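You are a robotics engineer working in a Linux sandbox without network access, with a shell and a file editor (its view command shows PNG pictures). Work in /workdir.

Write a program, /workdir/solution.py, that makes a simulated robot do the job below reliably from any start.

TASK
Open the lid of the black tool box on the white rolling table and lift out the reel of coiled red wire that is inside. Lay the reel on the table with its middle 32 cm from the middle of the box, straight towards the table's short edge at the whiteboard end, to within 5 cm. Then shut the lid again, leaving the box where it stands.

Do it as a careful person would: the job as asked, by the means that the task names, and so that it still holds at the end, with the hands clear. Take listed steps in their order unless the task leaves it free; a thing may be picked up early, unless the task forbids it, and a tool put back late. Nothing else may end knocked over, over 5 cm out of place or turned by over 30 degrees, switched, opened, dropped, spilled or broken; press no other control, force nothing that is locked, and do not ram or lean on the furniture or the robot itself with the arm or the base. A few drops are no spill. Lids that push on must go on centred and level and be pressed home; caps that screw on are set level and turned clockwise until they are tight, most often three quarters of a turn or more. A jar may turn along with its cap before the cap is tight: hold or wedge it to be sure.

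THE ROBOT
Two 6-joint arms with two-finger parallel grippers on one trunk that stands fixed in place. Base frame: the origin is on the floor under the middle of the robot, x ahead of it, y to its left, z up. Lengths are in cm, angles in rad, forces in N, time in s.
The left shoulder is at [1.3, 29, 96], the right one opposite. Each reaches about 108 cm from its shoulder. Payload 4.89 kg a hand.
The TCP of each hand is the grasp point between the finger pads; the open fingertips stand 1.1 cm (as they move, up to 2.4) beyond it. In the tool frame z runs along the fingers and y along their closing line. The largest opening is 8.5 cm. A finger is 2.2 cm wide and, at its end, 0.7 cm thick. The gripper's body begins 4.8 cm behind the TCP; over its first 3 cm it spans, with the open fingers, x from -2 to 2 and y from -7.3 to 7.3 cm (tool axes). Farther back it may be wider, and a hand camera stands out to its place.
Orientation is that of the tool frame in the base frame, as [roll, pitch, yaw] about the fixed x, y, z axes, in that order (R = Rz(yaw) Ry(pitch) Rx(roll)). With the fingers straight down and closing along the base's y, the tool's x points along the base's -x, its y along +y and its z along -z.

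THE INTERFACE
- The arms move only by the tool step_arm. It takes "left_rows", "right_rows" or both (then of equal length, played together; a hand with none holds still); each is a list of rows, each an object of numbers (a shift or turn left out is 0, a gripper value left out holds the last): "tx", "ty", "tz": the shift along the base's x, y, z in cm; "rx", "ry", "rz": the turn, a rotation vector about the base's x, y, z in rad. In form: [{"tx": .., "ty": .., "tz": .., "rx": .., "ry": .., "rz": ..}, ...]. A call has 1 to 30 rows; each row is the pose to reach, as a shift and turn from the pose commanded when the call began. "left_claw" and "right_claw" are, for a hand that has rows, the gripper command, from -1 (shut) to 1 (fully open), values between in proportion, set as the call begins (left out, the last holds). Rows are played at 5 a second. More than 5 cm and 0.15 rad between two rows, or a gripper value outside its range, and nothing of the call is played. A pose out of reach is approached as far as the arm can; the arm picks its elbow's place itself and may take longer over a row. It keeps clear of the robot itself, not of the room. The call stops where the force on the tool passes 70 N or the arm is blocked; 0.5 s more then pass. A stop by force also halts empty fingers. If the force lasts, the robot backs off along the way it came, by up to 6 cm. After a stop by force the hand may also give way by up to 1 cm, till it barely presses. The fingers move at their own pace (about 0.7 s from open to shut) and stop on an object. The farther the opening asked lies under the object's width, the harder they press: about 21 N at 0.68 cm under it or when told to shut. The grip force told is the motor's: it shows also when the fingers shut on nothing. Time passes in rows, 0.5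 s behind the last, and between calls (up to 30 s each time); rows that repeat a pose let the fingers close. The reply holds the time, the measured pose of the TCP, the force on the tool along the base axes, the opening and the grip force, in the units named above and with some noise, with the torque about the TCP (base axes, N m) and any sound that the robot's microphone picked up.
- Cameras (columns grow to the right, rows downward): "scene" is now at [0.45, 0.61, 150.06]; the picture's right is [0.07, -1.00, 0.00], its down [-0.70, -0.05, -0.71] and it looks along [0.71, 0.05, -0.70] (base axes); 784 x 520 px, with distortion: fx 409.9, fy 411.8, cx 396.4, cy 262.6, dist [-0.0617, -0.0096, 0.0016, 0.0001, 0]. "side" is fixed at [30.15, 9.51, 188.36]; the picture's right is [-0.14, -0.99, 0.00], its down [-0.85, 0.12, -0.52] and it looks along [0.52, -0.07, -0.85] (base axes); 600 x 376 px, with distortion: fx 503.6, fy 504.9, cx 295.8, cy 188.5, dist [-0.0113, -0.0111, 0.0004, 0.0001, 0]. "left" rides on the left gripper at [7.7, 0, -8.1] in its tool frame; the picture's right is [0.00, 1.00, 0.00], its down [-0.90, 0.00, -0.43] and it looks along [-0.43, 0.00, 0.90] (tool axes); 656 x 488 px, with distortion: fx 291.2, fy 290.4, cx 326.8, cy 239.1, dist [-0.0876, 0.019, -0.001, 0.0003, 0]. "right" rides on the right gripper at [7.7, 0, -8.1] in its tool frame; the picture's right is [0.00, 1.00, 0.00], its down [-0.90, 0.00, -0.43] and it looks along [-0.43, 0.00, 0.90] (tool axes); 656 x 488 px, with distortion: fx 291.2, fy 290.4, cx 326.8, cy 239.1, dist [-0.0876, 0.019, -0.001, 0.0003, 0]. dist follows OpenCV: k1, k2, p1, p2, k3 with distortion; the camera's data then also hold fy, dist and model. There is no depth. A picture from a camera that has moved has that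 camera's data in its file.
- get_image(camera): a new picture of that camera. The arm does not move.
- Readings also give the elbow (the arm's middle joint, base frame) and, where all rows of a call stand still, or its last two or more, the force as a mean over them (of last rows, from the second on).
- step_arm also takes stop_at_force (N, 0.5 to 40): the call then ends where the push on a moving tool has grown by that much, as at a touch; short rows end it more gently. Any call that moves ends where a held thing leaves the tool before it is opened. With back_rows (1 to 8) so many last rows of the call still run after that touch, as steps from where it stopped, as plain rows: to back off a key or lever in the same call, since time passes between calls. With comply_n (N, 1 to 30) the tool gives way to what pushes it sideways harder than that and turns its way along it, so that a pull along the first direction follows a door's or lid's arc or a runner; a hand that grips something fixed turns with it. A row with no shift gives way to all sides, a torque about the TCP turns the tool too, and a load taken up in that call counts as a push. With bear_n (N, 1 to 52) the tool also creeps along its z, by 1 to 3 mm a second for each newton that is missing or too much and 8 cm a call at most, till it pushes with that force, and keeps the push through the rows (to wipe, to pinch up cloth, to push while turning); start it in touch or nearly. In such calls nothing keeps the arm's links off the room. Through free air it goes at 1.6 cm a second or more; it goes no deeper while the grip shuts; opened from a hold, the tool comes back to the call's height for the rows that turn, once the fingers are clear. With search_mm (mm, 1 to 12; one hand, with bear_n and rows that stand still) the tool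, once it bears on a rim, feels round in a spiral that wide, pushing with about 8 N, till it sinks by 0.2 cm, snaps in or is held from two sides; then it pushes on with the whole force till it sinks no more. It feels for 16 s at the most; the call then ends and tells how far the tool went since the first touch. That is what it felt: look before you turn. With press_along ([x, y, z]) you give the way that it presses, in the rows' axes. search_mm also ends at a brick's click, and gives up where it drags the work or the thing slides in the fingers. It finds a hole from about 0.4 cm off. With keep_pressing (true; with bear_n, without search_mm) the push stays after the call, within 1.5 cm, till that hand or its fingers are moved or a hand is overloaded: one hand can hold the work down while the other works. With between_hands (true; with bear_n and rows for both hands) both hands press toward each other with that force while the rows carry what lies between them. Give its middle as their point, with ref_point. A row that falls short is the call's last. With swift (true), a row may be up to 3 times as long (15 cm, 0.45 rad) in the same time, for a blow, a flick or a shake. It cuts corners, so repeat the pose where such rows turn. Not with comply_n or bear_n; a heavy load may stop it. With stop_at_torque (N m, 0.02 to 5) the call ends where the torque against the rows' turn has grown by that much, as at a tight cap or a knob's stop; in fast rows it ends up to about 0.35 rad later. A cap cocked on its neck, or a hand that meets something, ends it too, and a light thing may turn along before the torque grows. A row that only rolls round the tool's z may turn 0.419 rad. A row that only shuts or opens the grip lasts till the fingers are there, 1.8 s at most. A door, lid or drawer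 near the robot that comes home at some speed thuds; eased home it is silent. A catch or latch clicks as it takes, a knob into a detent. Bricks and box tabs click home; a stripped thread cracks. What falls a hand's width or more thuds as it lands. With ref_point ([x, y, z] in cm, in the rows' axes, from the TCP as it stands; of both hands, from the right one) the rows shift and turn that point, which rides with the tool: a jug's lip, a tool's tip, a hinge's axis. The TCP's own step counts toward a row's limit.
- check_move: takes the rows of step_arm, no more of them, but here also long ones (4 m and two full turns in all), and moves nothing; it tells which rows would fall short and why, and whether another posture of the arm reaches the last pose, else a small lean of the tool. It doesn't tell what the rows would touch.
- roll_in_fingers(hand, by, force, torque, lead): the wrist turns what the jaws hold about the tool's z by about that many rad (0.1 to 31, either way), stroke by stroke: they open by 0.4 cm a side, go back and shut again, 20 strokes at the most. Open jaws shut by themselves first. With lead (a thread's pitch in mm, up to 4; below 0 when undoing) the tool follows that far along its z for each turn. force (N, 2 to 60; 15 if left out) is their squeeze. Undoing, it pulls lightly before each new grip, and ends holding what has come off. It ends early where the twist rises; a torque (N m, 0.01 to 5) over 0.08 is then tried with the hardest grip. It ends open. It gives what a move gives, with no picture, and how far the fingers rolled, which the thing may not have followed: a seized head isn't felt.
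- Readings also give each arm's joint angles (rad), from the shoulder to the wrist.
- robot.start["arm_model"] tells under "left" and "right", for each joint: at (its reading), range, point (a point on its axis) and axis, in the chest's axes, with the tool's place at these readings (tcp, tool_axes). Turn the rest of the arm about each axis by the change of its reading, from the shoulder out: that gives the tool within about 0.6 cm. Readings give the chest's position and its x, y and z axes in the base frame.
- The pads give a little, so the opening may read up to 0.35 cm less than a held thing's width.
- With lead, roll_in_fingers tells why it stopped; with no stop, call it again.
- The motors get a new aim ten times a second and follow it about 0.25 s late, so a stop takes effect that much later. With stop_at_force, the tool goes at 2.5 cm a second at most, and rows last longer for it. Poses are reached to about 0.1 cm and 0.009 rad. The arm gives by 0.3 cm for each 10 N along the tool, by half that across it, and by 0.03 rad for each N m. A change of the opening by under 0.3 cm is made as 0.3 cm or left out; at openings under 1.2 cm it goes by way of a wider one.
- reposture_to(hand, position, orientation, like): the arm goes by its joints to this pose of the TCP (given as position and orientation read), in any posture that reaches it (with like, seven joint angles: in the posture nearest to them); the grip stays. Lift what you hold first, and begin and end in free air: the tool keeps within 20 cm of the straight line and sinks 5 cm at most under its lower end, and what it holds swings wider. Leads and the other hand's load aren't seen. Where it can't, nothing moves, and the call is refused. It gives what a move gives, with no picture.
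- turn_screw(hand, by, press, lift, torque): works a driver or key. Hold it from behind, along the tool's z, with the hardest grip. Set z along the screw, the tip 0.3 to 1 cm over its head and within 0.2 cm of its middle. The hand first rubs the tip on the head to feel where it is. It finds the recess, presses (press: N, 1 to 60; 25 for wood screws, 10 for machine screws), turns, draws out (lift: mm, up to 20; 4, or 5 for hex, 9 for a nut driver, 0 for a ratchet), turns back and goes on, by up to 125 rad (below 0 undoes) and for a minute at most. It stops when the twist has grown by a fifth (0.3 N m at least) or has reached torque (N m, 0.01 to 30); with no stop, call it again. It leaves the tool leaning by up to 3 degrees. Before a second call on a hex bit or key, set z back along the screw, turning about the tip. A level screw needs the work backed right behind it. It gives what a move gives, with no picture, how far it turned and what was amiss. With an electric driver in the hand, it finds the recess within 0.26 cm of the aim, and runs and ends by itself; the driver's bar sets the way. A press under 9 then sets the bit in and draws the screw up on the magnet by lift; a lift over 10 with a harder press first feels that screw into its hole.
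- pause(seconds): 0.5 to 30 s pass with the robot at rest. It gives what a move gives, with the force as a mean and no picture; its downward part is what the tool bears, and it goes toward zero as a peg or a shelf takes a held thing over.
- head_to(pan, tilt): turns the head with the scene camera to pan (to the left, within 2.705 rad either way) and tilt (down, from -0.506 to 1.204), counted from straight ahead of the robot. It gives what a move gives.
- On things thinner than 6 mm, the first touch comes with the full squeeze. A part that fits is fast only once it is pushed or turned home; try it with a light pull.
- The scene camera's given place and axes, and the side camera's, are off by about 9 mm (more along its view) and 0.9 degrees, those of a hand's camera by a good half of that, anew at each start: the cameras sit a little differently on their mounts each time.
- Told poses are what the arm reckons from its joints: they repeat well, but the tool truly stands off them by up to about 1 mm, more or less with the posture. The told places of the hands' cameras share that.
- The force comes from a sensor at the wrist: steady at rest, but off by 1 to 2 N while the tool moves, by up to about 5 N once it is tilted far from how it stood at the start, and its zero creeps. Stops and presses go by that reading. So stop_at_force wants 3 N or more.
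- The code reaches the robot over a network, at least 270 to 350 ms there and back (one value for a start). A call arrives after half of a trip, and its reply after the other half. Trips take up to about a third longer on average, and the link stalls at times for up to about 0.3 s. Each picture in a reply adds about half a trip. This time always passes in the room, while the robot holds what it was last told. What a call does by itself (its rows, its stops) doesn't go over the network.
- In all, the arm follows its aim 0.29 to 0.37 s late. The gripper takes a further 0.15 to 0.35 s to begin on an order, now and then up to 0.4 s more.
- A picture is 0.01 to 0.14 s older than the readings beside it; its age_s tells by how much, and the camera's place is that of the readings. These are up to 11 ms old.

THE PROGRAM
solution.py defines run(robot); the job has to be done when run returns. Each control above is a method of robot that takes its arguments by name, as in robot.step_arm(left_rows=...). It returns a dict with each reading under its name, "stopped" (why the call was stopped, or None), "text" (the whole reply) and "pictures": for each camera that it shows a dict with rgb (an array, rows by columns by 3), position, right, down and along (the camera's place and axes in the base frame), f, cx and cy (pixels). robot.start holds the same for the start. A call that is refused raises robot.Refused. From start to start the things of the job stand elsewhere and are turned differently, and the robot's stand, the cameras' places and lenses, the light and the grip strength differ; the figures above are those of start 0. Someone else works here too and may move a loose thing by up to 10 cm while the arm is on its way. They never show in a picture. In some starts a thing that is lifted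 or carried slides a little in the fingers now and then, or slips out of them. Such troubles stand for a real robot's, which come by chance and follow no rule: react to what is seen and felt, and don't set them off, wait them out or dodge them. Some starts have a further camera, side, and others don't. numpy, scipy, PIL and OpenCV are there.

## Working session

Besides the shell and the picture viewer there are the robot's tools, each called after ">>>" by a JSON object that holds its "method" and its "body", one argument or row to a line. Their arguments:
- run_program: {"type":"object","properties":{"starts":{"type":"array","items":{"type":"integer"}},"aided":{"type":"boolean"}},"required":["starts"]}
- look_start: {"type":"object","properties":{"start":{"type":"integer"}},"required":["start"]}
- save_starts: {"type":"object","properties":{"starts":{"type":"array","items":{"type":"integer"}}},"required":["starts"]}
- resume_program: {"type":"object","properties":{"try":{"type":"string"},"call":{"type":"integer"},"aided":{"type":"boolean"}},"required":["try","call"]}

Start 0 reads:
time_s: 0.0
left_position: [34.81, 17.21, 128.47]
left_orientation: [3.141, -0.002, 3.142]
left_force: [0.0, 0.0, 0.0]
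left_ft_torque: [0.0, 0.0, 0.0]
left_grip_width: 8.53
left_gripper_force: 0.0
left_joint angles: [0.351, -0.248, 0.0, 1.412, 1.164, 1.571, 0.351]
left_elbow: [-4.0, 44.9, 137.2]
right_position: [43.69, -18.5, 126.22]
right_orientation: [-3.141, 0.0, -3.142]
right_force: [0.0, 0.0, 0.0]
right_ft_torque: [0.0, 0.0, 0.0]
right_grip_width: 8.53
right_gripper_force: 0.0
right_joint angles: [0.251, -0.117, 0.0, 1.372, 1.255, 1.571, 0.251]
right_elbow: [1.08, -42.5, 138.2]
chest position: [0.0, 0.01, 95.98]
chest axes: [[1.0, 0.0002, 0.0], [-0.0002, 1.0, 0.0], [0.0, 0.0, 1.0]]
head pan, tilt: [0.066, 0.778]
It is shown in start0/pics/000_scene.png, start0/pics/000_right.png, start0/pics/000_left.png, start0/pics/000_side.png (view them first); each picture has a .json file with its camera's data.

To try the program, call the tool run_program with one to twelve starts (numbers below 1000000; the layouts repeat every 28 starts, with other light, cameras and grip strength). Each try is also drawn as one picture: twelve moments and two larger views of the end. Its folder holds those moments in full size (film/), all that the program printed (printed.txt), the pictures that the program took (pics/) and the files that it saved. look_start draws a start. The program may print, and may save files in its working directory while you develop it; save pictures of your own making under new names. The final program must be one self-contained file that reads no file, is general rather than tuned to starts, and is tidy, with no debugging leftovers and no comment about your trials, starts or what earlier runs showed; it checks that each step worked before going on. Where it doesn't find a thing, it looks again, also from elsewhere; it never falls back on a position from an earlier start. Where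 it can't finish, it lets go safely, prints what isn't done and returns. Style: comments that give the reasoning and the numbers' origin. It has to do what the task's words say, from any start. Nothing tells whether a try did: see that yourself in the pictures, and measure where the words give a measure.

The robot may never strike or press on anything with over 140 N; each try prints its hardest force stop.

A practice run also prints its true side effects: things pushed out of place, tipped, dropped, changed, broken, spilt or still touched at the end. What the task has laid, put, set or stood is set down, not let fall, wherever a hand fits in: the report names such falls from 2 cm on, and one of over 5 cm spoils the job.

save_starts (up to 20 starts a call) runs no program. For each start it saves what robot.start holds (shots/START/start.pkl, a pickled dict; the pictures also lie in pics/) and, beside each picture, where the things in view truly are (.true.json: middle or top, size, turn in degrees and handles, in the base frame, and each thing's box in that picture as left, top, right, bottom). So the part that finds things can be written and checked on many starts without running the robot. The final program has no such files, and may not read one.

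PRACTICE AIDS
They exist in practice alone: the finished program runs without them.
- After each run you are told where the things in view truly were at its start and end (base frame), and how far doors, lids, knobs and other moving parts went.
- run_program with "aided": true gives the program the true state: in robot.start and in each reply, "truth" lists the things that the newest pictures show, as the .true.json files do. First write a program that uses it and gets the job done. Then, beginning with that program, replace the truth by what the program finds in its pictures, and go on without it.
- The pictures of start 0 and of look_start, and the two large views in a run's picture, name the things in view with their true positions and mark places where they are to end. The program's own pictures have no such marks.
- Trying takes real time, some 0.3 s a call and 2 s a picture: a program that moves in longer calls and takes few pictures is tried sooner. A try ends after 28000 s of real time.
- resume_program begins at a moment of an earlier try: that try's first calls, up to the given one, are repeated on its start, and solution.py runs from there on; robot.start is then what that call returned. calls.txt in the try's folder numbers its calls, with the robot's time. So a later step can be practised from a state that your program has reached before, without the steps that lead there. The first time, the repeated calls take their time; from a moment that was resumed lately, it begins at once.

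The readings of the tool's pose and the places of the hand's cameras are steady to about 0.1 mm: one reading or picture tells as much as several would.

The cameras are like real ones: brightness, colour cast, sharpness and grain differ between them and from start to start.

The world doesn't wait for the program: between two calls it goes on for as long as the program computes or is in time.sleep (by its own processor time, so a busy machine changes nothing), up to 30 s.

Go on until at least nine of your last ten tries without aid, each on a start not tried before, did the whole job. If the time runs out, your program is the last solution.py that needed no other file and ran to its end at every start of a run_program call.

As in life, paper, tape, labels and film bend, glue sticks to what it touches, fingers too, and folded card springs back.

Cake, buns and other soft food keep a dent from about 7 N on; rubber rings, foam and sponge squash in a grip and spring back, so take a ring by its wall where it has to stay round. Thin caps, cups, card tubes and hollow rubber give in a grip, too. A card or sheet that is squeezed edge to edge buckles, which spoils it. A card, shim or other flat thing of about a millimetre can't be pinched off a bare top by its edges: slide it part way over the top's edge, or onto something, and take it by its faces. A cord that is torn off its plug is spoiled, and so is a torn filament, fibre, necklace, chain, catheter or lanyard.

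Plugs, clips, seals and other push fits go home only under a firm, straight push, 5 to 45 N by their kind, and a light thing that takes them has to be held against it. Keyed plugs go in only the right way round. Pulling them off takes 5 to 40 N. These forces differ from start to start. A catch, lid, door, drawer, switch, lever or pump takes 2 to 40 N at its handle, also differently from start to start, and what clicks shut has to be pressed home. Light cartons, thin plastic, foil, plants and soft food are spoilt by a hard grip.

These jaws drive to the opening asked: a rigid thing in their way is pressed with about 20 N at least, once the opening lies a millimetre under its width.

```bash
cd /workdir; ls -laR . | head -50; cat start0/pics/*.json; nproc; free -g; python3 -c "import cv2, numpy, scipy; print(cv2.__version__, numpy.__version__, scipy.__version__)"; pip list 2>/dev/null
```

```text
.:
total 16
drwxr-xr-x  4 agent agent 4096 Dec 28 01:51 .
drwxr-xr-x 22 root  root  4096 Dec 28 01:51 ..
drwxr-xr-x  2 agent agent 4096 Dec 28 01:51 pics
drwxr-xr-x  3 agent agent 4096 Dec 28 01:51 start0

./pics:
total 8
drwxr-xr-x 2 agent agent 4096 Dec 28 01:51 .
drwxr-xr-x 4 agent agent 4096 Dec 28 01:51 ..

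./start0:
total 12
drwxr-xr-x 3 agent agent 4096 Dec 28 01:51 .
drwxr-xr-x 4 agent agent 4096 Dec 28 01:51 ..
drwxr-xr-x 2 agent agent 4096 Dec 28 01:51 pics

./start0/pics:
total 1708
drwxr-xr-x 2 agent agent   4096 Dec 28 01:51 .
drwxr-xr-x 3 agent agent   4096 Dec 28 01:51 ..
-rw-r--r-- 1 agent agent    270 Jan  1  1970 000_left.json
-rw-r--r-- 1 agent agent 351004 Jan  1  1970 000_left.png
-rw-r--r-- 1 agent agent    271 Jan  1  1970 000_right.json
-rw-r--r-- 1 agent agent 411126 Jan  1  1970 000_right.png
-rw-r--r-- 1 agent agent    272 Jan  1  1970 000_scene.json
-rw-r--r-- 1 agent agent 634472 Jan  1  1970 000_scene.png
-rw-r--r-- 1 agent agent    275 Jan  1  1970 000_side.json
-rw-r--r-- 1 agent agent 320827 Jan  1  1970 000_side.png
{"position": [27.16, 17.18, 136.59], "right": [-0.0008, 1.0, 0.0006], "down": [0.9037, 0.0004, 0.4281], "along": [0.4281, 0.0009, -0.9037], "f": 291.2, "cx": 326.8, "cy": 239.1, "fy": 290.4, "dist": [-0.0876, 0.019, -0.001, 0.0003, 0], "model": "radial", "age_s": 0.045}{"position": [35.96, -18.43, 134.39], "right": [0.0001, 1.0, 0.0004], "down": [0.9027, -0.0003, 0.4304], "along": [0.4304, 0.0004, -0.9027], "f": 291.2, "cx": 326.8, "cy": 239.1, "fy": 290.4, "dist": [-0.0876, 0.019, -0.001, 0.0003, 0], "model": "radial", "age_s": 0.046}{"position": [0.45, 0.61, 150.06], "right": [0.0667, -0.9978, 0.0], "down": [-0.7006, -0.0468, -0.712], "along": [0.7104, 0.0475, -0.7022], "f": 409.9, "cx": 396.4, "cy": 262.6, "fy": 411.8, "dist": [-0.0617, -0.0096, 0.0016, 0.0001, 0], "model": "radial", "age_s": 0.037}{"position": [30.15, 9.51, 188.36], "right": [-0.1375, -0.9905, 0.0], "down": [-0.8456, 0.1174, -0.5208], "along": [0.5159, -0.0716, -0.8537], "f": 503.6, "cx": 295.8, "cy": 188.5, "fy": 504.9, "dist": [-0.0113, -0.0111, 0.0004, 0.0001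, 0], "model": "radial", "age_s": 0.077}2
               total        used        free      shared  buff/cache   available
Mem:               3           0           3           0           0           3
Swap:              0           0           0
4.12.0 2.3.5 1.16.1
```

View /workdir/start0/pics/000_scene.png

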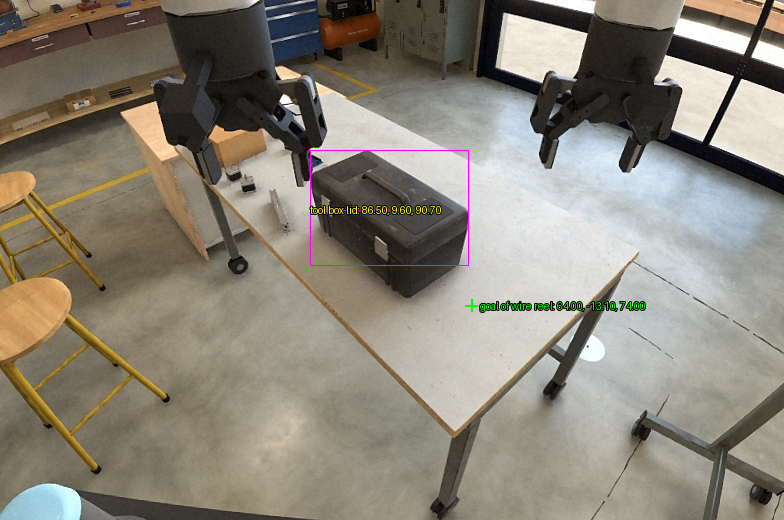

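View /workdir/start0/pics/000_right.png

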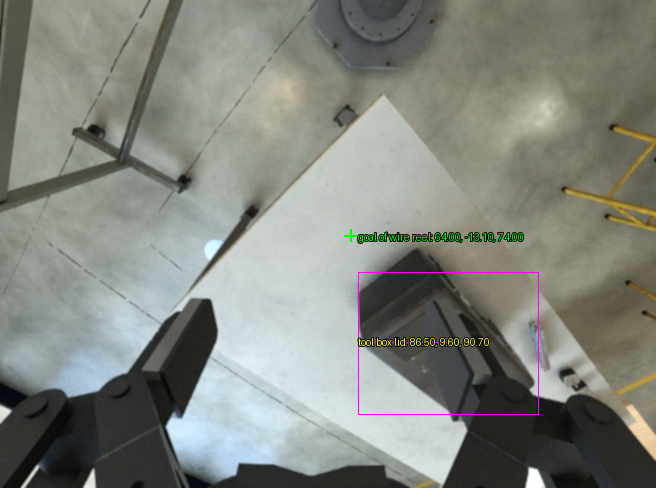

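View /workdir/start0/pics/000_left.png

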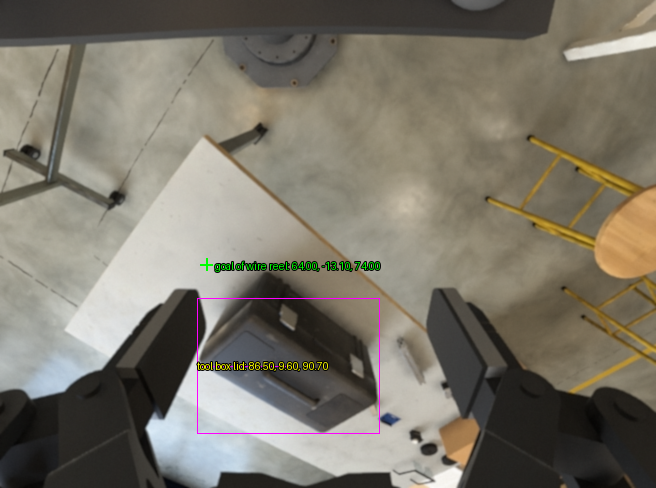

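View /workdir/start0/pics/000_side.png

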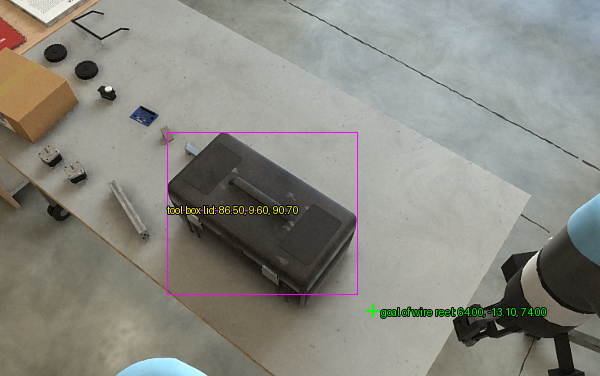

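>>> {"method": "save_starts", "body": {
  "starts": [0,1,2,3,4,5,6,7,8,9,10,11,12,13]
}}

```text
shots/0: start.pkl, pics/000_scene.true.json, pics/000_right.true.json, pics/000_left.true.json, pics/000_side.true.json
shots/1: start.pkl, pics/000_scene.true.json, pics/000_right.true.json, pics/000_left.true.json, pics/000_side.true.json
shots/2: start.pkl, pics/000_scene.true.json, pics/000_right.true.json, pics/000_left.true.json, pics/000_side.true.json
shots/3: start.pkl, pics/000_scene.true.json, pics/000_right.true.json, pics/000_left.true.json, pics/000_side.true.json
shots/4: start.pkl, pics/000_scene.true.json, pics/000_right.true.json, pics/000_left.true.json, pics/000_side.true.json
shots/5: start.pkl, pics/000_scene.true.json, pics/000_right.true.json, pics/000_left.true.json, pics/000_side.true.json
shots/6: start.pkl, pics/000_scene.true.json, pics/000_right.true.json, pics/000_left.true.json, pics/000_side.true.json
shots/7: start.pkl, pics/000_scene.true.json, pics/000_right.true.json, pics/000_left.true.json, pics/000_side.true.json
shots/8: start.pkl, pics/000_scene.true.json, pics/000_right.true.json, pics/000_left.true.json, pics/000_side.true.json
shots/9: start.pkl, pics/000_scene.true.json, pics/000_right.true.json, pics/000_left.true.json, pics/000_side.true.json
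shots/10: start.pkl, pics/000_scene.true.json, pics/000_right.true.json, pics/000_left.true.json, pics/000_side.true.json
shots/11: start.pkl, pics/000_scene.true.json, pics/000_right.true.json, pics/000_left.true.json, pics/000_side.true.json
shots/12: start.pkl, pics/000_scene.true.json, pics/000_right.true.json, pics/000_left.true.json, pics/000_side.true.json
shots/13: start.pkl, pics/000_scene.true.json, pics/000_right.true.json, pics/000_left.true.json, pics/000_side.true.json
```

```bash
cd /workdir; ls -R shots/0; cat shots/0/pics/000_scene.true.json; echo; cat shots/0/pics/000_side.true.json; echo; python3 -c "
import pickle
s=pickle.load(open('shots/0/start.pkl','rb'))
for k,v in s.items():
    if k=='pictures':
        for c,p in v.items(): print(c,{a:(b if a!='rgb' else b.shape) for a,b in p.items()})
    else: print(k,v)
"
```

```text
shots/0:
pics
start.pkl

shots/0/pics:
000_left.json
000_left.png
000_left.true.json
000_right.json
000_right.png
000_right.true.json
000_scene.json
000_scene.png
000_scene.true.json
000_side.json
000_side.png
000_side.true.json
{"time_s": 0.0, "things": [{"name": "tool box lid", "centre": [86.5, 9.6, 90.7], "handles": [[79.1, 17.1, 87.0]], "moves": "turns", "axis": [0.71, 0.71, 0.0], "pivot": [94.1, 2.1, 86.4], "now": -0.0, "shut_open": [0.0, 105.0], "box": [310, 150, 468, 265]}]}
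{"time_s": 0.0, "things": [{"name": "tool box lid", "centre": [86.5, 9.6, 90.7], "handles": [[79.1, 17.1, 87.0]], "moves": "turns", "axis": [0.71, 0.71, 0.0], "pivot": [94.1, 2.1, 86.4], "now": -0.0, "shut_open": [0.0, 105.0], "box": [167, 132, 357, 294]}]}
stopped None
text time_s: 0.0
left_position: [34.81, 17.21, 128.47]
left_orientation: [3.141, -0.002, 3.142]
left_force: [0.0, 0.0, 0.0]
left_ft_torque: [0.0, 0.0, 0.0]
left_grip_width: 8.53
left_gripper_force: 0.0
left_joint angles: [0.351, -0.248, 0.0, 1.412, 1.164, 1.571, 0.351]
left_elbow: [-4.0, 44.9, 137.2]
right_position: [43.69, -18.5, 126.22]
right_orientation: [-3.141, 0.0, -3.142]
right_force: [0.0, 0.0, 0.0]
right_ft_torque: [0.0, 0.0, 0.0]
right_grip_width: 8.53
right_gripper_force: 0.0
right_joint angles: [0.251, -0.117, 0.0, 1.372, 1.255, 1.571, 0.251]
right_elbow: [1.08, -42.5, 138.2]
chest position: [0.0, 0.01, 95.98]
chest axes: [[1.0, 0.0002, 0.0], [-0.0002, 1.0, 0.0], [0.0, 0.0, 1.0]]
head pan, tilt: [0.066, 0.778]
time_s 0.0
left_position [34.81, 17.21, 128.47]
left_orientation [3.141, -0.002, 3.142]
left_force [0.0, 0.0, 0.0]
left_ft_torque [0.0, 0.0, 0.0]
left_grip_width 8.53
left_gripper_force 0.0
left_joint angles [0.351, -0.248, 0.0, 1.412, 1.164, 1.571, 0.351]
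left_elbow [-4.0, 44.9, 137.2]
right_position [43.69, -18.5, 126.22]
right_orientation [-3.141, 0.0, -3.142]
right_force [0.0, 0.0, 0.0]
right_ft_torque [0.0, 0.0, 0.0]
right_grip_width 8.53
right_gripper_force 0.0
right_joint angles [0.251, -0.117, 0.0, 1.372, 1.255, 1.571, 0.251]
right_elbow [1.08, -42.5, 138.2]
chest position [0.0, 0.01, 95.98]
chest axes [[1.0, 0.0002, 0.0], [-0.0002, 1.0, 0.0], [0.0, 0.0, 1.0]]
head pan, tilt [0.066, 0.778]
scene {'position': array([  0.45,   0.61, 150.06]), 'right': array([ 0.0667, -0.9978,  0.    ]), 'down': array([-0.7006, -0.0468, -0.712 ]), 'along': array([ 0.7104,  0.0475, -0.7022]), 'f': 409.9, 'cx': 396.4, 'cy': 262.6, 'fy': 411.8, 'dist': array([-0.0617, -0.0096,  0.0016,  0.0001,  0.    ]), 'model': 'radial', 'age_s': 0.037, 'rgb': (520, 784, 3)}
right {'position': array([ 35.96, -18.43, 134.39]), 'right': array([1.e-04, 1.e+00, 4.e-04]), 'down': array([ 9.027e-01, -3.000e-04,  4.304e-01]), 'along': array([ 4.304e-01,  4.000e-04, -9.027e-01]), 'f': 291.2, 'cx': 326.8, 'cy': 239.1, 'fy': 290.4, 'dist': array([-0.0876,  0.019 , -0.001 ,  0.0003,  0.    ]), 'model': 'radial', 'age_s': 0.046, 'rgb': (488, 656, 3)}
left {'position': array([ 27.16,  17.18, 136.59]), 'right': array([-8.e-04,  1.e+00,  6.e-04]), 'down': array([9.037e-01, 4.000e-04, 4.281e-01]), 'along': array([ 4.281e-01,  9.000e-04, -9.037e-01]), 'f': 291.2, 'cx': 326.8, 'cy': 239.1, 'fy': 290.4, 'dist': array([-0.0876,  0.019 , -0.001 ,  0.0003,  0.    ]), 'model': 'radial', 'age_s': 0.045, 'rgb': (488, 656, 3)}
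side {'position': array([ 30.15,   9.51, 188.36]), 'right': array([-0.1375, -0.9905,  0.    ]), 'down': array([-0.8456,  0.1174, -0.5208]), 'along': array([ 0.5159, -0.0716, -0.8537]), 'f': 503.6, 'cx': 295.8, 'cy': 188.5, 'fy': 504.9, 'dist': array([-0.0113, -0.0111,  0.0004,  0.0001,  0.    ]), 'model': 'radial', 'age_s': 0.077, 'rgb': (376, 600, 3)}
arm_model {'left': {'at': [0.35081, -0.24731, 0.0, 1.41232, 1.16344, 1.57062, 0.35116], 'range': [[-2.96706, 2.96706], [-1.65806, 1.95477], [0.0, 0.0], [0.03491, 2.86234], [-1.15192, 4.76475], [-2.96706, 2.96706], [-3.05433, 3.05433]], 'point': [[6.0, 42.0, 0.0], [1.26, 29.04, 0.0], [1.26, 29.04, 0.0], [-4.01, 44.92, 41.21], [29.81, 32.54, 56.68], [25.45, 20.62, 56.68], [34.82, 17.18, 46.66]], 'axis': [[0.0, 0.0, -1.0], [0.3436, 0.9391, 0.0], [0.0, 0.0, 0.0], [0.3436, 0.9391, 0.0], [-0.3436, -0.9391, 0.0], [0.9391, -0.3436, -0.0017], [0.0016, -0.0004, 1.0]], 'slides': [False, False, False, False, False, False, False], 'tcp': [34.8, 17.19, 32.46], 'tool_axes': [[-1.0, -0.0004, 0.0016], [-0.0004, 1.0, 0.0004], [-0.0016, 0.0004, -1.0]]}, 'right': {'at': [0.25115, -0.11641, 0.0, 1.37113, 1.25524, 1.57097, 0.25133], 'range': [[-2.96706, 2.96706], [-1.65806, 1.95477], [0.0, 0.0], [0.03491, 2.86234], [-1.15192, 4.76475], [-2.96706, 2.96706], [-3.05433, 3.05433]], 'point': [[6.0, -42.0, 0.0], [2.57, -28.63, 0.0], [2.57, -28.63, 0.0], [1.04, -42.55, 42.21], [37.13, -33.29, 54.4], [33.97, -20.99, 54.4], [43.67, -18.5, 44.41]], 'axis': [[0.0, 0.0, 1.0], [-0.2485, 0.9686, 0.0], [0.0, 0.0, 0.0], [-0.2485, 0.9686, 0.0], [0.2485, -0.9686, 0.0], [-0.9686, -0.2485, -0.0007], [0.0007, 0.0, -1.0]], 'slides': [False, False, False, False, False, False, False], 'tcp': [43.68, -18.5, 30.2], 'tool_axes': [[-1.0, 0.0002, -0.0007], [0.0002, 1.0, 0.0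], [0.0007, 0.0, -1.0]]}}
```

>>> {"method": "save_starts", "body": {
  "starts": [14,15,16,17,18,19,20,21,22,23,24,25,26,27]
}}

```text
shots/14: start.pkl, pics/000_scene.true.json, pics/000_right.true.json, pics/000_left.true.json, pics/000_side.true.json
shots/15: start.pkl, pics/000_scene.true.json, pics/000_right.true.json, pics/000_left.true.json, pics/000_side.true.json
shots/16: start.pkl, pics/000_scene.true.json, pics/000_right.true.json, pics/000_left.true.json, pics/000_side.true.json
shots/17: start.pkl, pics/000_scene.true.json, pics/000_right.true.json, pics/000_left.true.json, pics/000_side.true.json
shots/18: start.pkl, pics/000_scene.true.json, pics/000_right.true.json, pics/000_left.true.json, pics/000_side.true.json
shots/19: start.pkl, pics/000_scene.true.json, pics/000_right.true.json, pics/000_left.true.json, pics/000_side.true.json
shots/20: start.pkl, pics/000_scene.true.json, pics/000_right.true.json, pics/000_left.true.json, pics/000_side.true.json
shots/21: start.pkl, pics/000_scene.true.json, pics/000_right.true.json, pics/000_left.true.json, pics/000_side.true.json
shots/22: start.pkl, pics/000_scene.true.json, pics/000_right.true.json, pics/000_left.true.json, pics/000_side.true.json
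shots/23: start.pkl, pics/000_scene.true.json, pics/000_right.true.json, pics/000_left.true.json, pics/000_side.true.json
shots/24: start.pkl, pics/000_scene.true.json, pics/000_right.true.json, pics/000_left.true.json, pics/000_side.true.json
shots/25: start.pkl, pics/000_scene.true.json, pics/000_right.true.json, pics/000_left.true.json, pics/000_side.true.json
shots/26: start.pkl, pics/000_scene.true.json, pics/000_right.true.json, pics/000_left.true.json, pics/000_side.true.json
shots/27: start.pkl, pics/000_scene.true.json, pics/000_right.true.json, pics/000_left.true.json, pics/000_side.true.json
```

```bash
cd /workdir; mkdir -p dev; python3 -c "
import pickle,json,glob,numpy as np,cv2
for i in range(28):
    s=pickle.load(open(f'shots/{i}/start.pkl','rb'))
    t=json.load(open(f'shots/{i}/pics/000_scene.true.json'))['things']
    print(i,[ (x['name'],x['centre'],x.get('handles'),x.get('axis'),x.get('pivot'),x.get('now'),x.get('shut_open')) for x in t], 'side' in s, s['left_position'], s['right_position'], s['chest position'], s['head pan, tilt'])
for k in range(0,28,6):
    ims=[]
    for i in range(k,k+6):
        if i<28:
            im=cv2.imread(f'shots/{i}/pics/000_scene.png'); im=cv2.resize(im,(784,520)); cv2.putText(im,str(i),(10,30),0,1,(0,0,255),2)
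        else: im=np.zeros((520,784,3),np.uint8)
        ims.append(im)
    cv2.imwrite(f'dev/m{k}.png',np.vstack([np.hstack(ims[0:2]),np.hstack(ims[2:4]),np.hstack(ims[4:6])]))
"
```

```text
0 [('tool box lid', [86.5, 9.6, 90.7], [[79.1, 17.1, 87.0]], [0.71, 0.71, 0.0], [94.1, 2.1, 86.4], -0.0, [0.0, 105.0])] False [34.81, 17.21, 128.47] [43.69, -18.5, 126.22] [0.0, 0.01, 95.98] [0.066, 0.778]Traceback (most recent call last):
  File "<string>", line 6, in <module>
    print(i,[ (x['name'],x['centre'],x.get('handles'),x.get('axis'),x.get('pivot'),x.get('now'),x.get('shut_open')) for x in t], 'side' in s, s['left_position'], s['right_position'], s['chest position'], s['head pan, tilt'])
                         ~^^^^^^^^^^
KeyError: 'centre'
```

```bash
cd /workdir; python3 -c "
import pickle,json,glob,numpy as np,cv2
for i in range(28):
    s=pickle.load(open(f'shots/{i}/start.pkl','rb'))
    t=json.load(open(f'shots/{i}/pics/000_scene.true.json'))['things']
    print(i,list(s['pictures'].keys()), s['left_position'], s['right_position'], s['chest position'], s['head pan, tilt'])
    for x in t: print('    ',x)
for k in range(0,28,6):
    ims=[]
    for i in range(k,k+6):
        if i<28:
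            im=cv2.imread(f'shots/{i}/pics/000_scene.png'); im=cv2.resize(im,(784,520)); cv2.putText(im,str(i),(10,30),0,1,(0,0,255),2)
        else: im=np.zeros((520,784,3),np.uint8)
        ims.append(im)
    cv2.imwrite(f'dev/m{k}.png',np.vstack([np.hstack(ims[0:2]),np.hstack(ims[2:4]),np.hstack(ims[4:6])]))
"
```

```text
0 ['scene', 'right', 'left', 'side'] [34.81, 17.21, 128.47] [43.69, -18.5, 126.22] [0.0, 0.01, 95.98] [0.066, 0.778]
     {'name': 'tool box lid', 'centre': [86.5, 9.6, 90.7], 'handles': [[79.1, 17.1, 87.0]], 'moves': 'turns', 'axis': [0.71, 0.71, 0.0], 'pivot': [94.1, 2.1, 86.4], 'now': -0.0, 'shut_open': [0.0, 105.0], 'box': [310, 150, 468, 265]}
1 ['scene', 'right', 'left', 'side'] [40.23, 39.05, 127.56] [38.5, -5.17, 121.04] [0.0, 0.01, 96.0] [0.087, 0.763]
     {'name': 'tool box lid', 'centre': [84.9, 32.2, 90.7], 'handles': [[74.3, 32.2, 87.0]], 'moves': 'turns', 'axis': [0.0, 1.0, 0.0], 'pivot': [95.6, 32.2, 86.4], 'now': -0.0, 'shut_open': [0.0, 105.0], 'box': [225, 171, 386, 240]}
     {'name': 'rolling table top', 'top': [98.5, 58.2, 74.0], 'size': [146.0, 72.0], 'yaw': -90.0}
2 ['scene', 'right', 'left', 'side'] [47.43, 29.91, 120.36] [45.87, -11.82, 122.04] [0.0, -0.0, 96.0] [0.035, 0.672]
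     {'name': 'tool box lid', 'centre': [88.5, 13.0, 90.7], 'handles': [[77.9, 13.0, 87.0]], 'moves': 'turns', 'axis': [0.0, 1.0, 0.0], 'pivot': [99.2, 13.0, 86.4], 'now': -0.0, 'shut_open': [0.0, 105.0], 'box': [275, 207, 435, 272]}
     {'name': 'rolling table top', 'top': [102.1, 39.0, 74.0], 'size': [146.0, 72.0], 'yaw': -90.0}
3 ['scene', 'right', 'left', 'side'] [40.71, 24.4, 127.85] [36.7, -12.57, 130.53] [-0.0, 0.01, 95.99] [-0.211, 0.925]
     {'name': 'tool box lid', 'centre': [80.7, 8.4, 90.7], 'handles': [[73.2, 15.9, 87.0]], 'moves': 'turns', 'axis': [0.71, 0.71, 0.0], 'pivot': [88.2, 0.9, 86.4], 'now': -0.0, 'shut_open': [0.0, 105.0], 'box': [189, 91, 375, 214]}
     {'name': 'rolling table top', 'top': [108.7, 17.2, 74.0], 'size': [146.0, 72.0], 'yaw': -135.0}
4 ['scene', 'right', 'left', 'side'] [48.19, 28.61, 125.15] [45.07, -14.71, 124.29] [0.0, 0.0, 96.0] [0.176, 0.888]
     {'name': 'tool box lid', 'centre': [81.2, 7.9, 90.7], 'handles': [[73.8, 15.3, 87.0]], 'moves': 'turns', 'axis': [0.71, 0.71, 0.0], 'pivot': [88.8, 0.3, 86.4], 'now': -0.0, 'shut_open': [0.0, 105.0], 'box': [356, 114, 514, 236]}
5 ['scene', 'right', 'left', 'side'] [34.42, 17.99, 131.12] [37.67, -9.47, 128.02] [0.02, -0.01, 96.01] [0.164, 0.873]
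     {'name': 'tool box lid', 'centre': [86.6, 9.6, 90.7], 'handles': [[79.1, 17.1, 87.0]], 'moves': 'turns', 'axis': [0.71, 0.71, 0.0], 'pivot': [94.2, 2.0, 86.4], 'now': -0.0, 'shut_open': [0.0, 105.0], 'box': [352, 106, 506, 222]}
6 ['scene', 'right', 'left', 'side'] [46.81, 38.75, 125.05] [38.48, -4.81, 123.33] [-0.01, -0.01, 96.0] [0.164, 0.586]
     {'name': 'tool box lid', 'centre': [84.9, 23.4, 90.7], 'handles': [[74.3, 23.4, 87.0]], 'moves': 'turns', 'axis': [0.0, 1.0, 0.0], 'pivot': [95.6, 23.4, 86.4], 'now': -0.0, 'shut_open': [0.0, 105.0], 'box': [280, 246, 439, 321]}
     {'name': 'rolling table top', 'top': [98.5, 49.4, 74.0], 'size': [146.0, 72.0], 'yaw': -90.0}
7 ['scene', 'right', 'left', 'side'] [46.74, 30.93, 127.29] [38.69, -2.71, 127.43] [0.02, 0.0, 96.0] [0.244, 0.572]
     {'name': 'tool box lid', 'centre': [84.9, 28.1, 90.7], 'handles': [[74.3, 28.1, 87.0]], 'moves': 'turns', 'axis': [0.0, 1.0, 0.0], 'pivot': [95.6, 28.1, 86.4], 'now': -0.0, 'shut_open': [0.0, 105.0], 'box': [283, 239, 463, 328]}
     {'name': 'rolling table top', 'top': [98.5, 54.1, 74.0], 'size': [146.0, 72.0], 'yaw': -90.0}
8 ['scene', 'right', 'left', 'side'] [41.41, 22.92, 125.69] [46.54, -9.04, 118.27] [-0.01, 0.02, 96.03] [0.038, 0.803]
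     {'name': 'tool box lid', 'centre': [85.2, 11.0, 90.7], 'handles': [[77.7, 18.5, 87.0]], 'moves': 'turns', 'axis': [0.71, 0.71, 0.0], 'pivot': [92.8, 3.4, 86.4], 'now': -0.0, 'shut_open': [0.0, 105.0], 'box': [278, 145, 444, 265]}
9 ['scene', 'right', 'left', 'side'] [39.83, 25.79, 130.25] [37.47, -10.18, 124.13] [0.01, 0.01, 95.99] [0.251, 0.714]
     {'name': 'tool box lid', 'centre': [86.1, 13.0, 90.7], 'handles': [[75.5, 13.0, 87.0]], 'moves': 'turns', 'axis': [0.0, 1.0, 0.0], 'pivot': [96.8, 13.0, 86.4], 'now': -0.0, 'shut_open': [0.0, 105.0], 'box': [356, 189, 514, 271]}
     {'name': 'rolling table top', 'top': [99.7, 39.0, 74.0], 'size': [146.0, 72.0], 'yaw': -90.0}
10 ['scene', 'right', 'left', 'side'] [38.48, 4.98, 127.83] [45.04, -33.5, 126.82] [-0.01, 0.01, 96.0] [-0.405, 0.471]
     {'name': 'tool box lid', 'centre': [84.9, -10.4, 90.7], 'handles': [[74.3, -10.4, 87.0]], 'moves': 'turns', 'axis': [0.0, 1.0, 0.0], 'pivot': [95.6, -10.4, 86.4], 'now': -0.0, 'shut_open': [0.0, 105.0], 'box': [184, 310, 378, 424]}
     {'name': 'rolling table top', 'top': [98.5, 15.6, 74.0], 'size': [146.0, 72.0], 'yaw': -90.0}
11 ['scene', 'right', 'left', 'side'] [37.04, 11.55, 128.33] [35.46, -15.66, 130.92] [-0.01, 0.02, 96.01] [-0.298, 0.541]
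     {'name': 'tool box lid', 'centre': [84.9, 2.1, 90.7], 'handles': [[74.3, 2.1, 87.0]], 'moves': 'turns', 'axis': [0.0, 1.0, 0.0], 'pivot': [95.6, 2.1, 86.4], 'now': -0.0, 'shut_open': [0.0, 105.0], 'box': [165, 275, 358, 379]}
     {'name': 'rolling table top', 'top': [98.5, 28.1, 74.0], 'size': [146.0, 72.0], 'yaw': -90.0}
12 ['scene', 'right', 'left', 'side'] [36.92, 11.97, 129.93] [48.95, -27.19, 122.11] [-0.01, -0.02, 96.0] [-0.26, 0.6]
     {'name': 'tool box lid', 'centre': [84.9, -6.0, 90.7], 'handles': [[74.3, -6.0, 87.0]], 'moves': 'turns', 'axis': [0.0, 1.0, 0.0], 'pivot': [95.6, -6.0, 86.4], 'now': -0.0, 'shut_open': [0.0, 105.0], 'box': [241, 240, 410, 329]}
     {'name': 'rolling table top', 'top': [98.5, 20.0, 74.0], 'size': [146.0, 72.0], 'yaw': -90.0}
13 ['scene', 'right', 'left', 'side'] [35.56, 15.65, 127.13] [45.0, -15.11, 120.8] [0.0, 0.01, 96.01] [-0.063, 0.497]
     {'name': 'tool box lid', 'centre': [85.4, 13.0, 90.7], 'handles': [[74.8, 13.0, 87.0]], 'moves': 'turns', 'axis': [0.0, 1.0, 0.0], 'pivot': [96.1, 13.0, 86.4], 'now': -0.0, 'shut_open': [0.0, 105.0], 'box': [244, 290, 409, 363]}
     {'name': 'rolling table top', 'top': [99.0, 39.0, 74.0], 'size': [146.0, 72.0], 'yaw': -90.0}
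14 ['scene', 'right', 'left', 'side'] [44.75, 15.64, 123.25] [33.96, -18.75, 129.5] [-0.01, -0.0, 95.99] [-0.258, 0.639]
     {'name': 'tool box lid', 'centre': [84.9, -6.1, 90.7], 'handles': [[74.3, -6.1, 87.0]], 'moves': 'turns', 'axis': [0.0, 1.0, 0.0], 'pivot': [95.6, -6.1, 86.4], 'now': -0.0, 'shut_open': [0.0, 105.0], 'box': [233, 222, 409, 315]}
     {'name': 'rolling table top', 'top': [98.5, 19.9, 74.0], 'size': [146.0, 72.0], 'yaw': -90.0}
15 ['scene', 'right', 'left', 'side'] [35.5, 31.5, 131.09] [38.23, -6.71, 127.53] [-0.0, -0.01, 96.0] [0.124, 0.77]
     {'name': 'tool box lid', 'centre': [89.9, 33.6, 90.7], 'handles': [[79.3, 33.6, 87.0]], 'moves': 'turns', 'axis': [0.0, 1.0, 0.0], 'pivot': [100.6, 33.6, 86.4], 'now': -0.0, 'shut_open': [0.0, 105.0], 'box': [215, 141, 395, 218]}
     {'name': 'rolling table top', 'top': [103.5, 59.4, 74.0], 'size': [146.0, 72.0], 'yaw': -90.0}
16 ['scene', 'right', 'left', 'side'] [47.39, 29.96, 123.45] [37.62, -9.62, 125.83] [0.0, 0.01, 96.0] [-0.054, 0.572]
     {'name': 'tool box lid', 'centre': [84.4, 13.0, 90.7], 'handles': [[73.8, 13.0, 87.0]], 'moves': 'turns', 'axis': [0.0, 1.0, 0.0], 'pivot': [95.1, 13.0, 86.4], 'now': -0.0, 'shut_open': [0.0, 105.0], 'box': [217, 256, 404, 336]}
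     {'name': 'rolling table top', 'top': [98.0, 39.0, 74.0], 'size': [146.0, 72.0], 'yaw': -90.0}
17 ['scene', 'right', 'left', 'side'] [42.68, 36.38, 124.49] [37.43, -10.36, 127.96] [0.01, 0.0, 95.99] [0.386, 0.78]
     {'name': 'tool box lid', 'centre': [84.9, 25.4, 90.7], 'handles': [[74.3, 25.4, 87.0]], 'moves': 'turns', 'axis': [0.0, 1.0, 0.0], 'pivot': [95.6, 25.4, 86.4], 'now': -0.0, 'shut_open': [0.0, 105.0], 'box': [353, 158, 521, 248]}
     {'name': 'rolling table top', 'top': [98.5, 51.4, 74.0], 'size': [146.0, 72.0], 'yaw': -90.0}
18 ['scene', 'right', 'left', 'side'] [41.36, 23.26, 125.71] [46.2, -10.79, 121.08] [0.01, -0.03, 95.99] [0.29, 0.721]
     {'name': 'tool box lid', 'centre': [81.6, 18.0, 90.7], 'handles': [[71.0, 18.0, 87.0]], 'moves': 'turns', 'axis': [0.0, 1.0, 0.0], 'pivot': [92.3, 18.0, 86.4], 'now': -0.0, 'shut_open': [0.0, 105.0], 'box': [348, 184, 529, 280]}
     {'name': 'rolling table top', 'top': [95.2, 44.0, 74.0], 'size': [146.0, 72.0], 'yaw': -90.0}
19 ['scene', 'right', 'left', 'side'] [49.73, 25.88, 123.74] [36.0, -14.4, 126.99] [-0.01, -0.0, 96.01] [0.257, 0.59]
     {'name': 'tool box lid', 'centre': [84.9, 15.8, 90.7], 'handles': [[74.3, 15.8, 87.0]], 'moves': 'turns', 'axis': [0.0, 1.0, 0.0], 'pivot': [95.6, 15.8, 86.4], 'now': -0.0, 'shut_open': [0.0, 105.0], 'box': [343, 241, 510, 327]}
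     {'name': 'rolling table top', 'top': [98.5, 41.8, 74.0], 'size': [146.0, 72.0], 'yaw': -90.0}
20 ['scene', 'right', 'left', 'side'] [53.76, 39.81, 121.82] [36.72, -12.54, 129.64] [-0.01, -0.0, 96.0] [0.236, 0.796]
     {'name': 'tool box lid', 'centre': [82.2, 18.0, 90.7], 'handles': [[71.6, 18.0, 87.0]], 'moves': 'turns', 'axis': [0.0, 1.0, 0.0], 'pivot': [92.9, 18.0, 86.4], 'now': -0.0, 'shut_open': [0.0, 105.0], 'box': [317, 141, 494, 231]}
     {'name': 'rolling table top', 'top': [95.8, 44.0, 74.0], 'size': [146.0, 72.0], 'yaw': -90.0}
21 ['scene', 'right', 'left', 'side'] [51.84, 21.42, 120.97] [33.37, -19.85, 130.42] [0.01, -0.0, 96.01] [-0.002, 0.768]
     {'name': 'tool box lid', 'centre': [84.9, -1.0, 90.7], 'handles': [[74.3, -1.0, 87.0]], 'moves': 'turns', 'axis': [0.0, 1.0, 0.0], 'pivot': [95.6, -1.0, 86.4], 'now': -0.0, 'shut_open': [0.0, 105.0], 'box': [317, 171, 479, 238]}
     {'name': 'rolling table top', 'top': [98.5, 25.0, 74.0], 'size': [146.0, 72.0], 'yaw': -90.0}
22 ['scene', 'right', 'left', 'side'] [41.47, 22.93, 127.58] [37.9, -8.31, 125.37] [-0.01, 0.01, 96.0] [-0.024, 0.826]
     {'name': 'tool box lid', 'centre': [84.9, 18.4, 90.7], 'handles': [[74.3, 18.4, 87.0]], 'moves': 'turns', 'axis': [0.0, 1.0, 0.0], 'pivot': [95.6, 18.4, 86.4], 'now': -0.0, 'shut_open': [0.0, 105.0], 'box': [229, 148, 398, 220]}
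     {'name': 'rolling table top', 'top': [98.5, 44.4, 74.0], 'size': [146.0, 72.0], 'yaw': -90.0}
23 ['scene', 'right', 'left', 'side'] [50.21, 36.61, 123.25] [44.57, -16.09, 123.47] [0.01, 0.0, 96.01] [0.325, 0.63]
     {'name': 'tool box lid', 'centre': [81.5, 18.0, 90.7], 'handles': [[70.9, 18.0, 87.0]], 'moves': 'turns', 'axis': [0.0, 1.0, 0.0], 'pivot': [92.2, 18.0, 86.4], 'now': -0.0, 'shut_open': [0.0, 105.0], 'box': [363, 228, 529, 317]}
     {'name': 'rolling table top', 'top': [95.1, 44.0, 74.0], 'size': [146.0, 72.0], 'yaw': -90.0}
24 ['scene', 'right', 'left', 'side'] [42.78, 20.51, 126.97] [34.25, -18.28, 129.47] [0.0, 0.02, 96.0] [0.075, 0.698]
     {'name': 'tool box lid', 'centre': [84.9, 3.2, 90.7], 'handles': [[74.3, 3.2, 87.0]], 'moves': 'turns', 'axis': [0.0, 1.0, 0.0], 'pivot': [95.6, 3.2, 86.4], 'now': -0.0, 'shut_open': [0.0, 105.0], 'box': [336, 200, 496, 272]}
     {'name': 'rolling table top', 'top': [98.5, 29.2, 74.0], 'size': [146.0, 72.0], 'yaw': -90.0}
25 ['scene', 'right', 'left', 'side'] [42.29, 21.47, 128.31] [35.7, -15.14, 128.23] [0.0, 0.0, 95.98] [-0.089, 0.784]
     {'name': 'tool box lid', 'centre': [84.6, 13.0, 90.7], 'handles': [[74.0, 13.0, 87.0]], 'moves': 'turns', 'axis': [0.0, 1.0, 0.0], 'pivot': [95.3, 13.0, 86.4], 'now': -0.0, 'shut_open': [0.0, 105.0], 'box': [209, 168, 387, 247]}
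     {'name': 'rolling table top', 'top': [98.2, 39.0, 74.0], 'size': [146.0, 72.0], 'yaw': -90.0}
26 ['scene', 'right', 'left', 'side'] [41.81, 22.37, 128.44] [45.53, -13.25, 120.44] [0.0, -0.01, 95.99] [-0.15, 0.824]
     {'name': 'tool box lid', 'centre': [81.8, 18.0, 90.7], 'handles': [[71.2, 18.0, 87.0]], 'moves': 'turns', 'axis': [0.0, 1.0, 0.0], 'pivot': [92.5, 18.0, 86.4], 'now': -0.0, 'shut_open': [0.0, 105.0], 'box': [173, 156, 358, 244]}
     {'name': 'rolling table top', 'top': [95.4, 44.0, 74.0], 'size': [146.0, 72.0], 'yaw': -90.0}
27 ['scene', 'right', 'left', 'side'] [51.61, 21.93, 120.36] [43.41, -19.09, 124.0] [0.0, -0.02, 96.0] [-0.283, 0.789]
     {'name': 'tool box lid', 'centre': [84.9, -0.7, 90.7], 'handles': [[74.3, -0.7, 87.0]], 'moves': 'turns', 'axis': [0.0, 1.0, 0.0], 'pivot': [95.6, -0.7, 86.4], 'now': -0.0, 'shut_open': [0.0, 105.0], 'box': [205, 152, 379, 244]}
     {'name': 'rolling table top', 'top': [98.5, 25.3, 74.0], 'size': [146.0, 72.0], 'yaw': -90.0}
```

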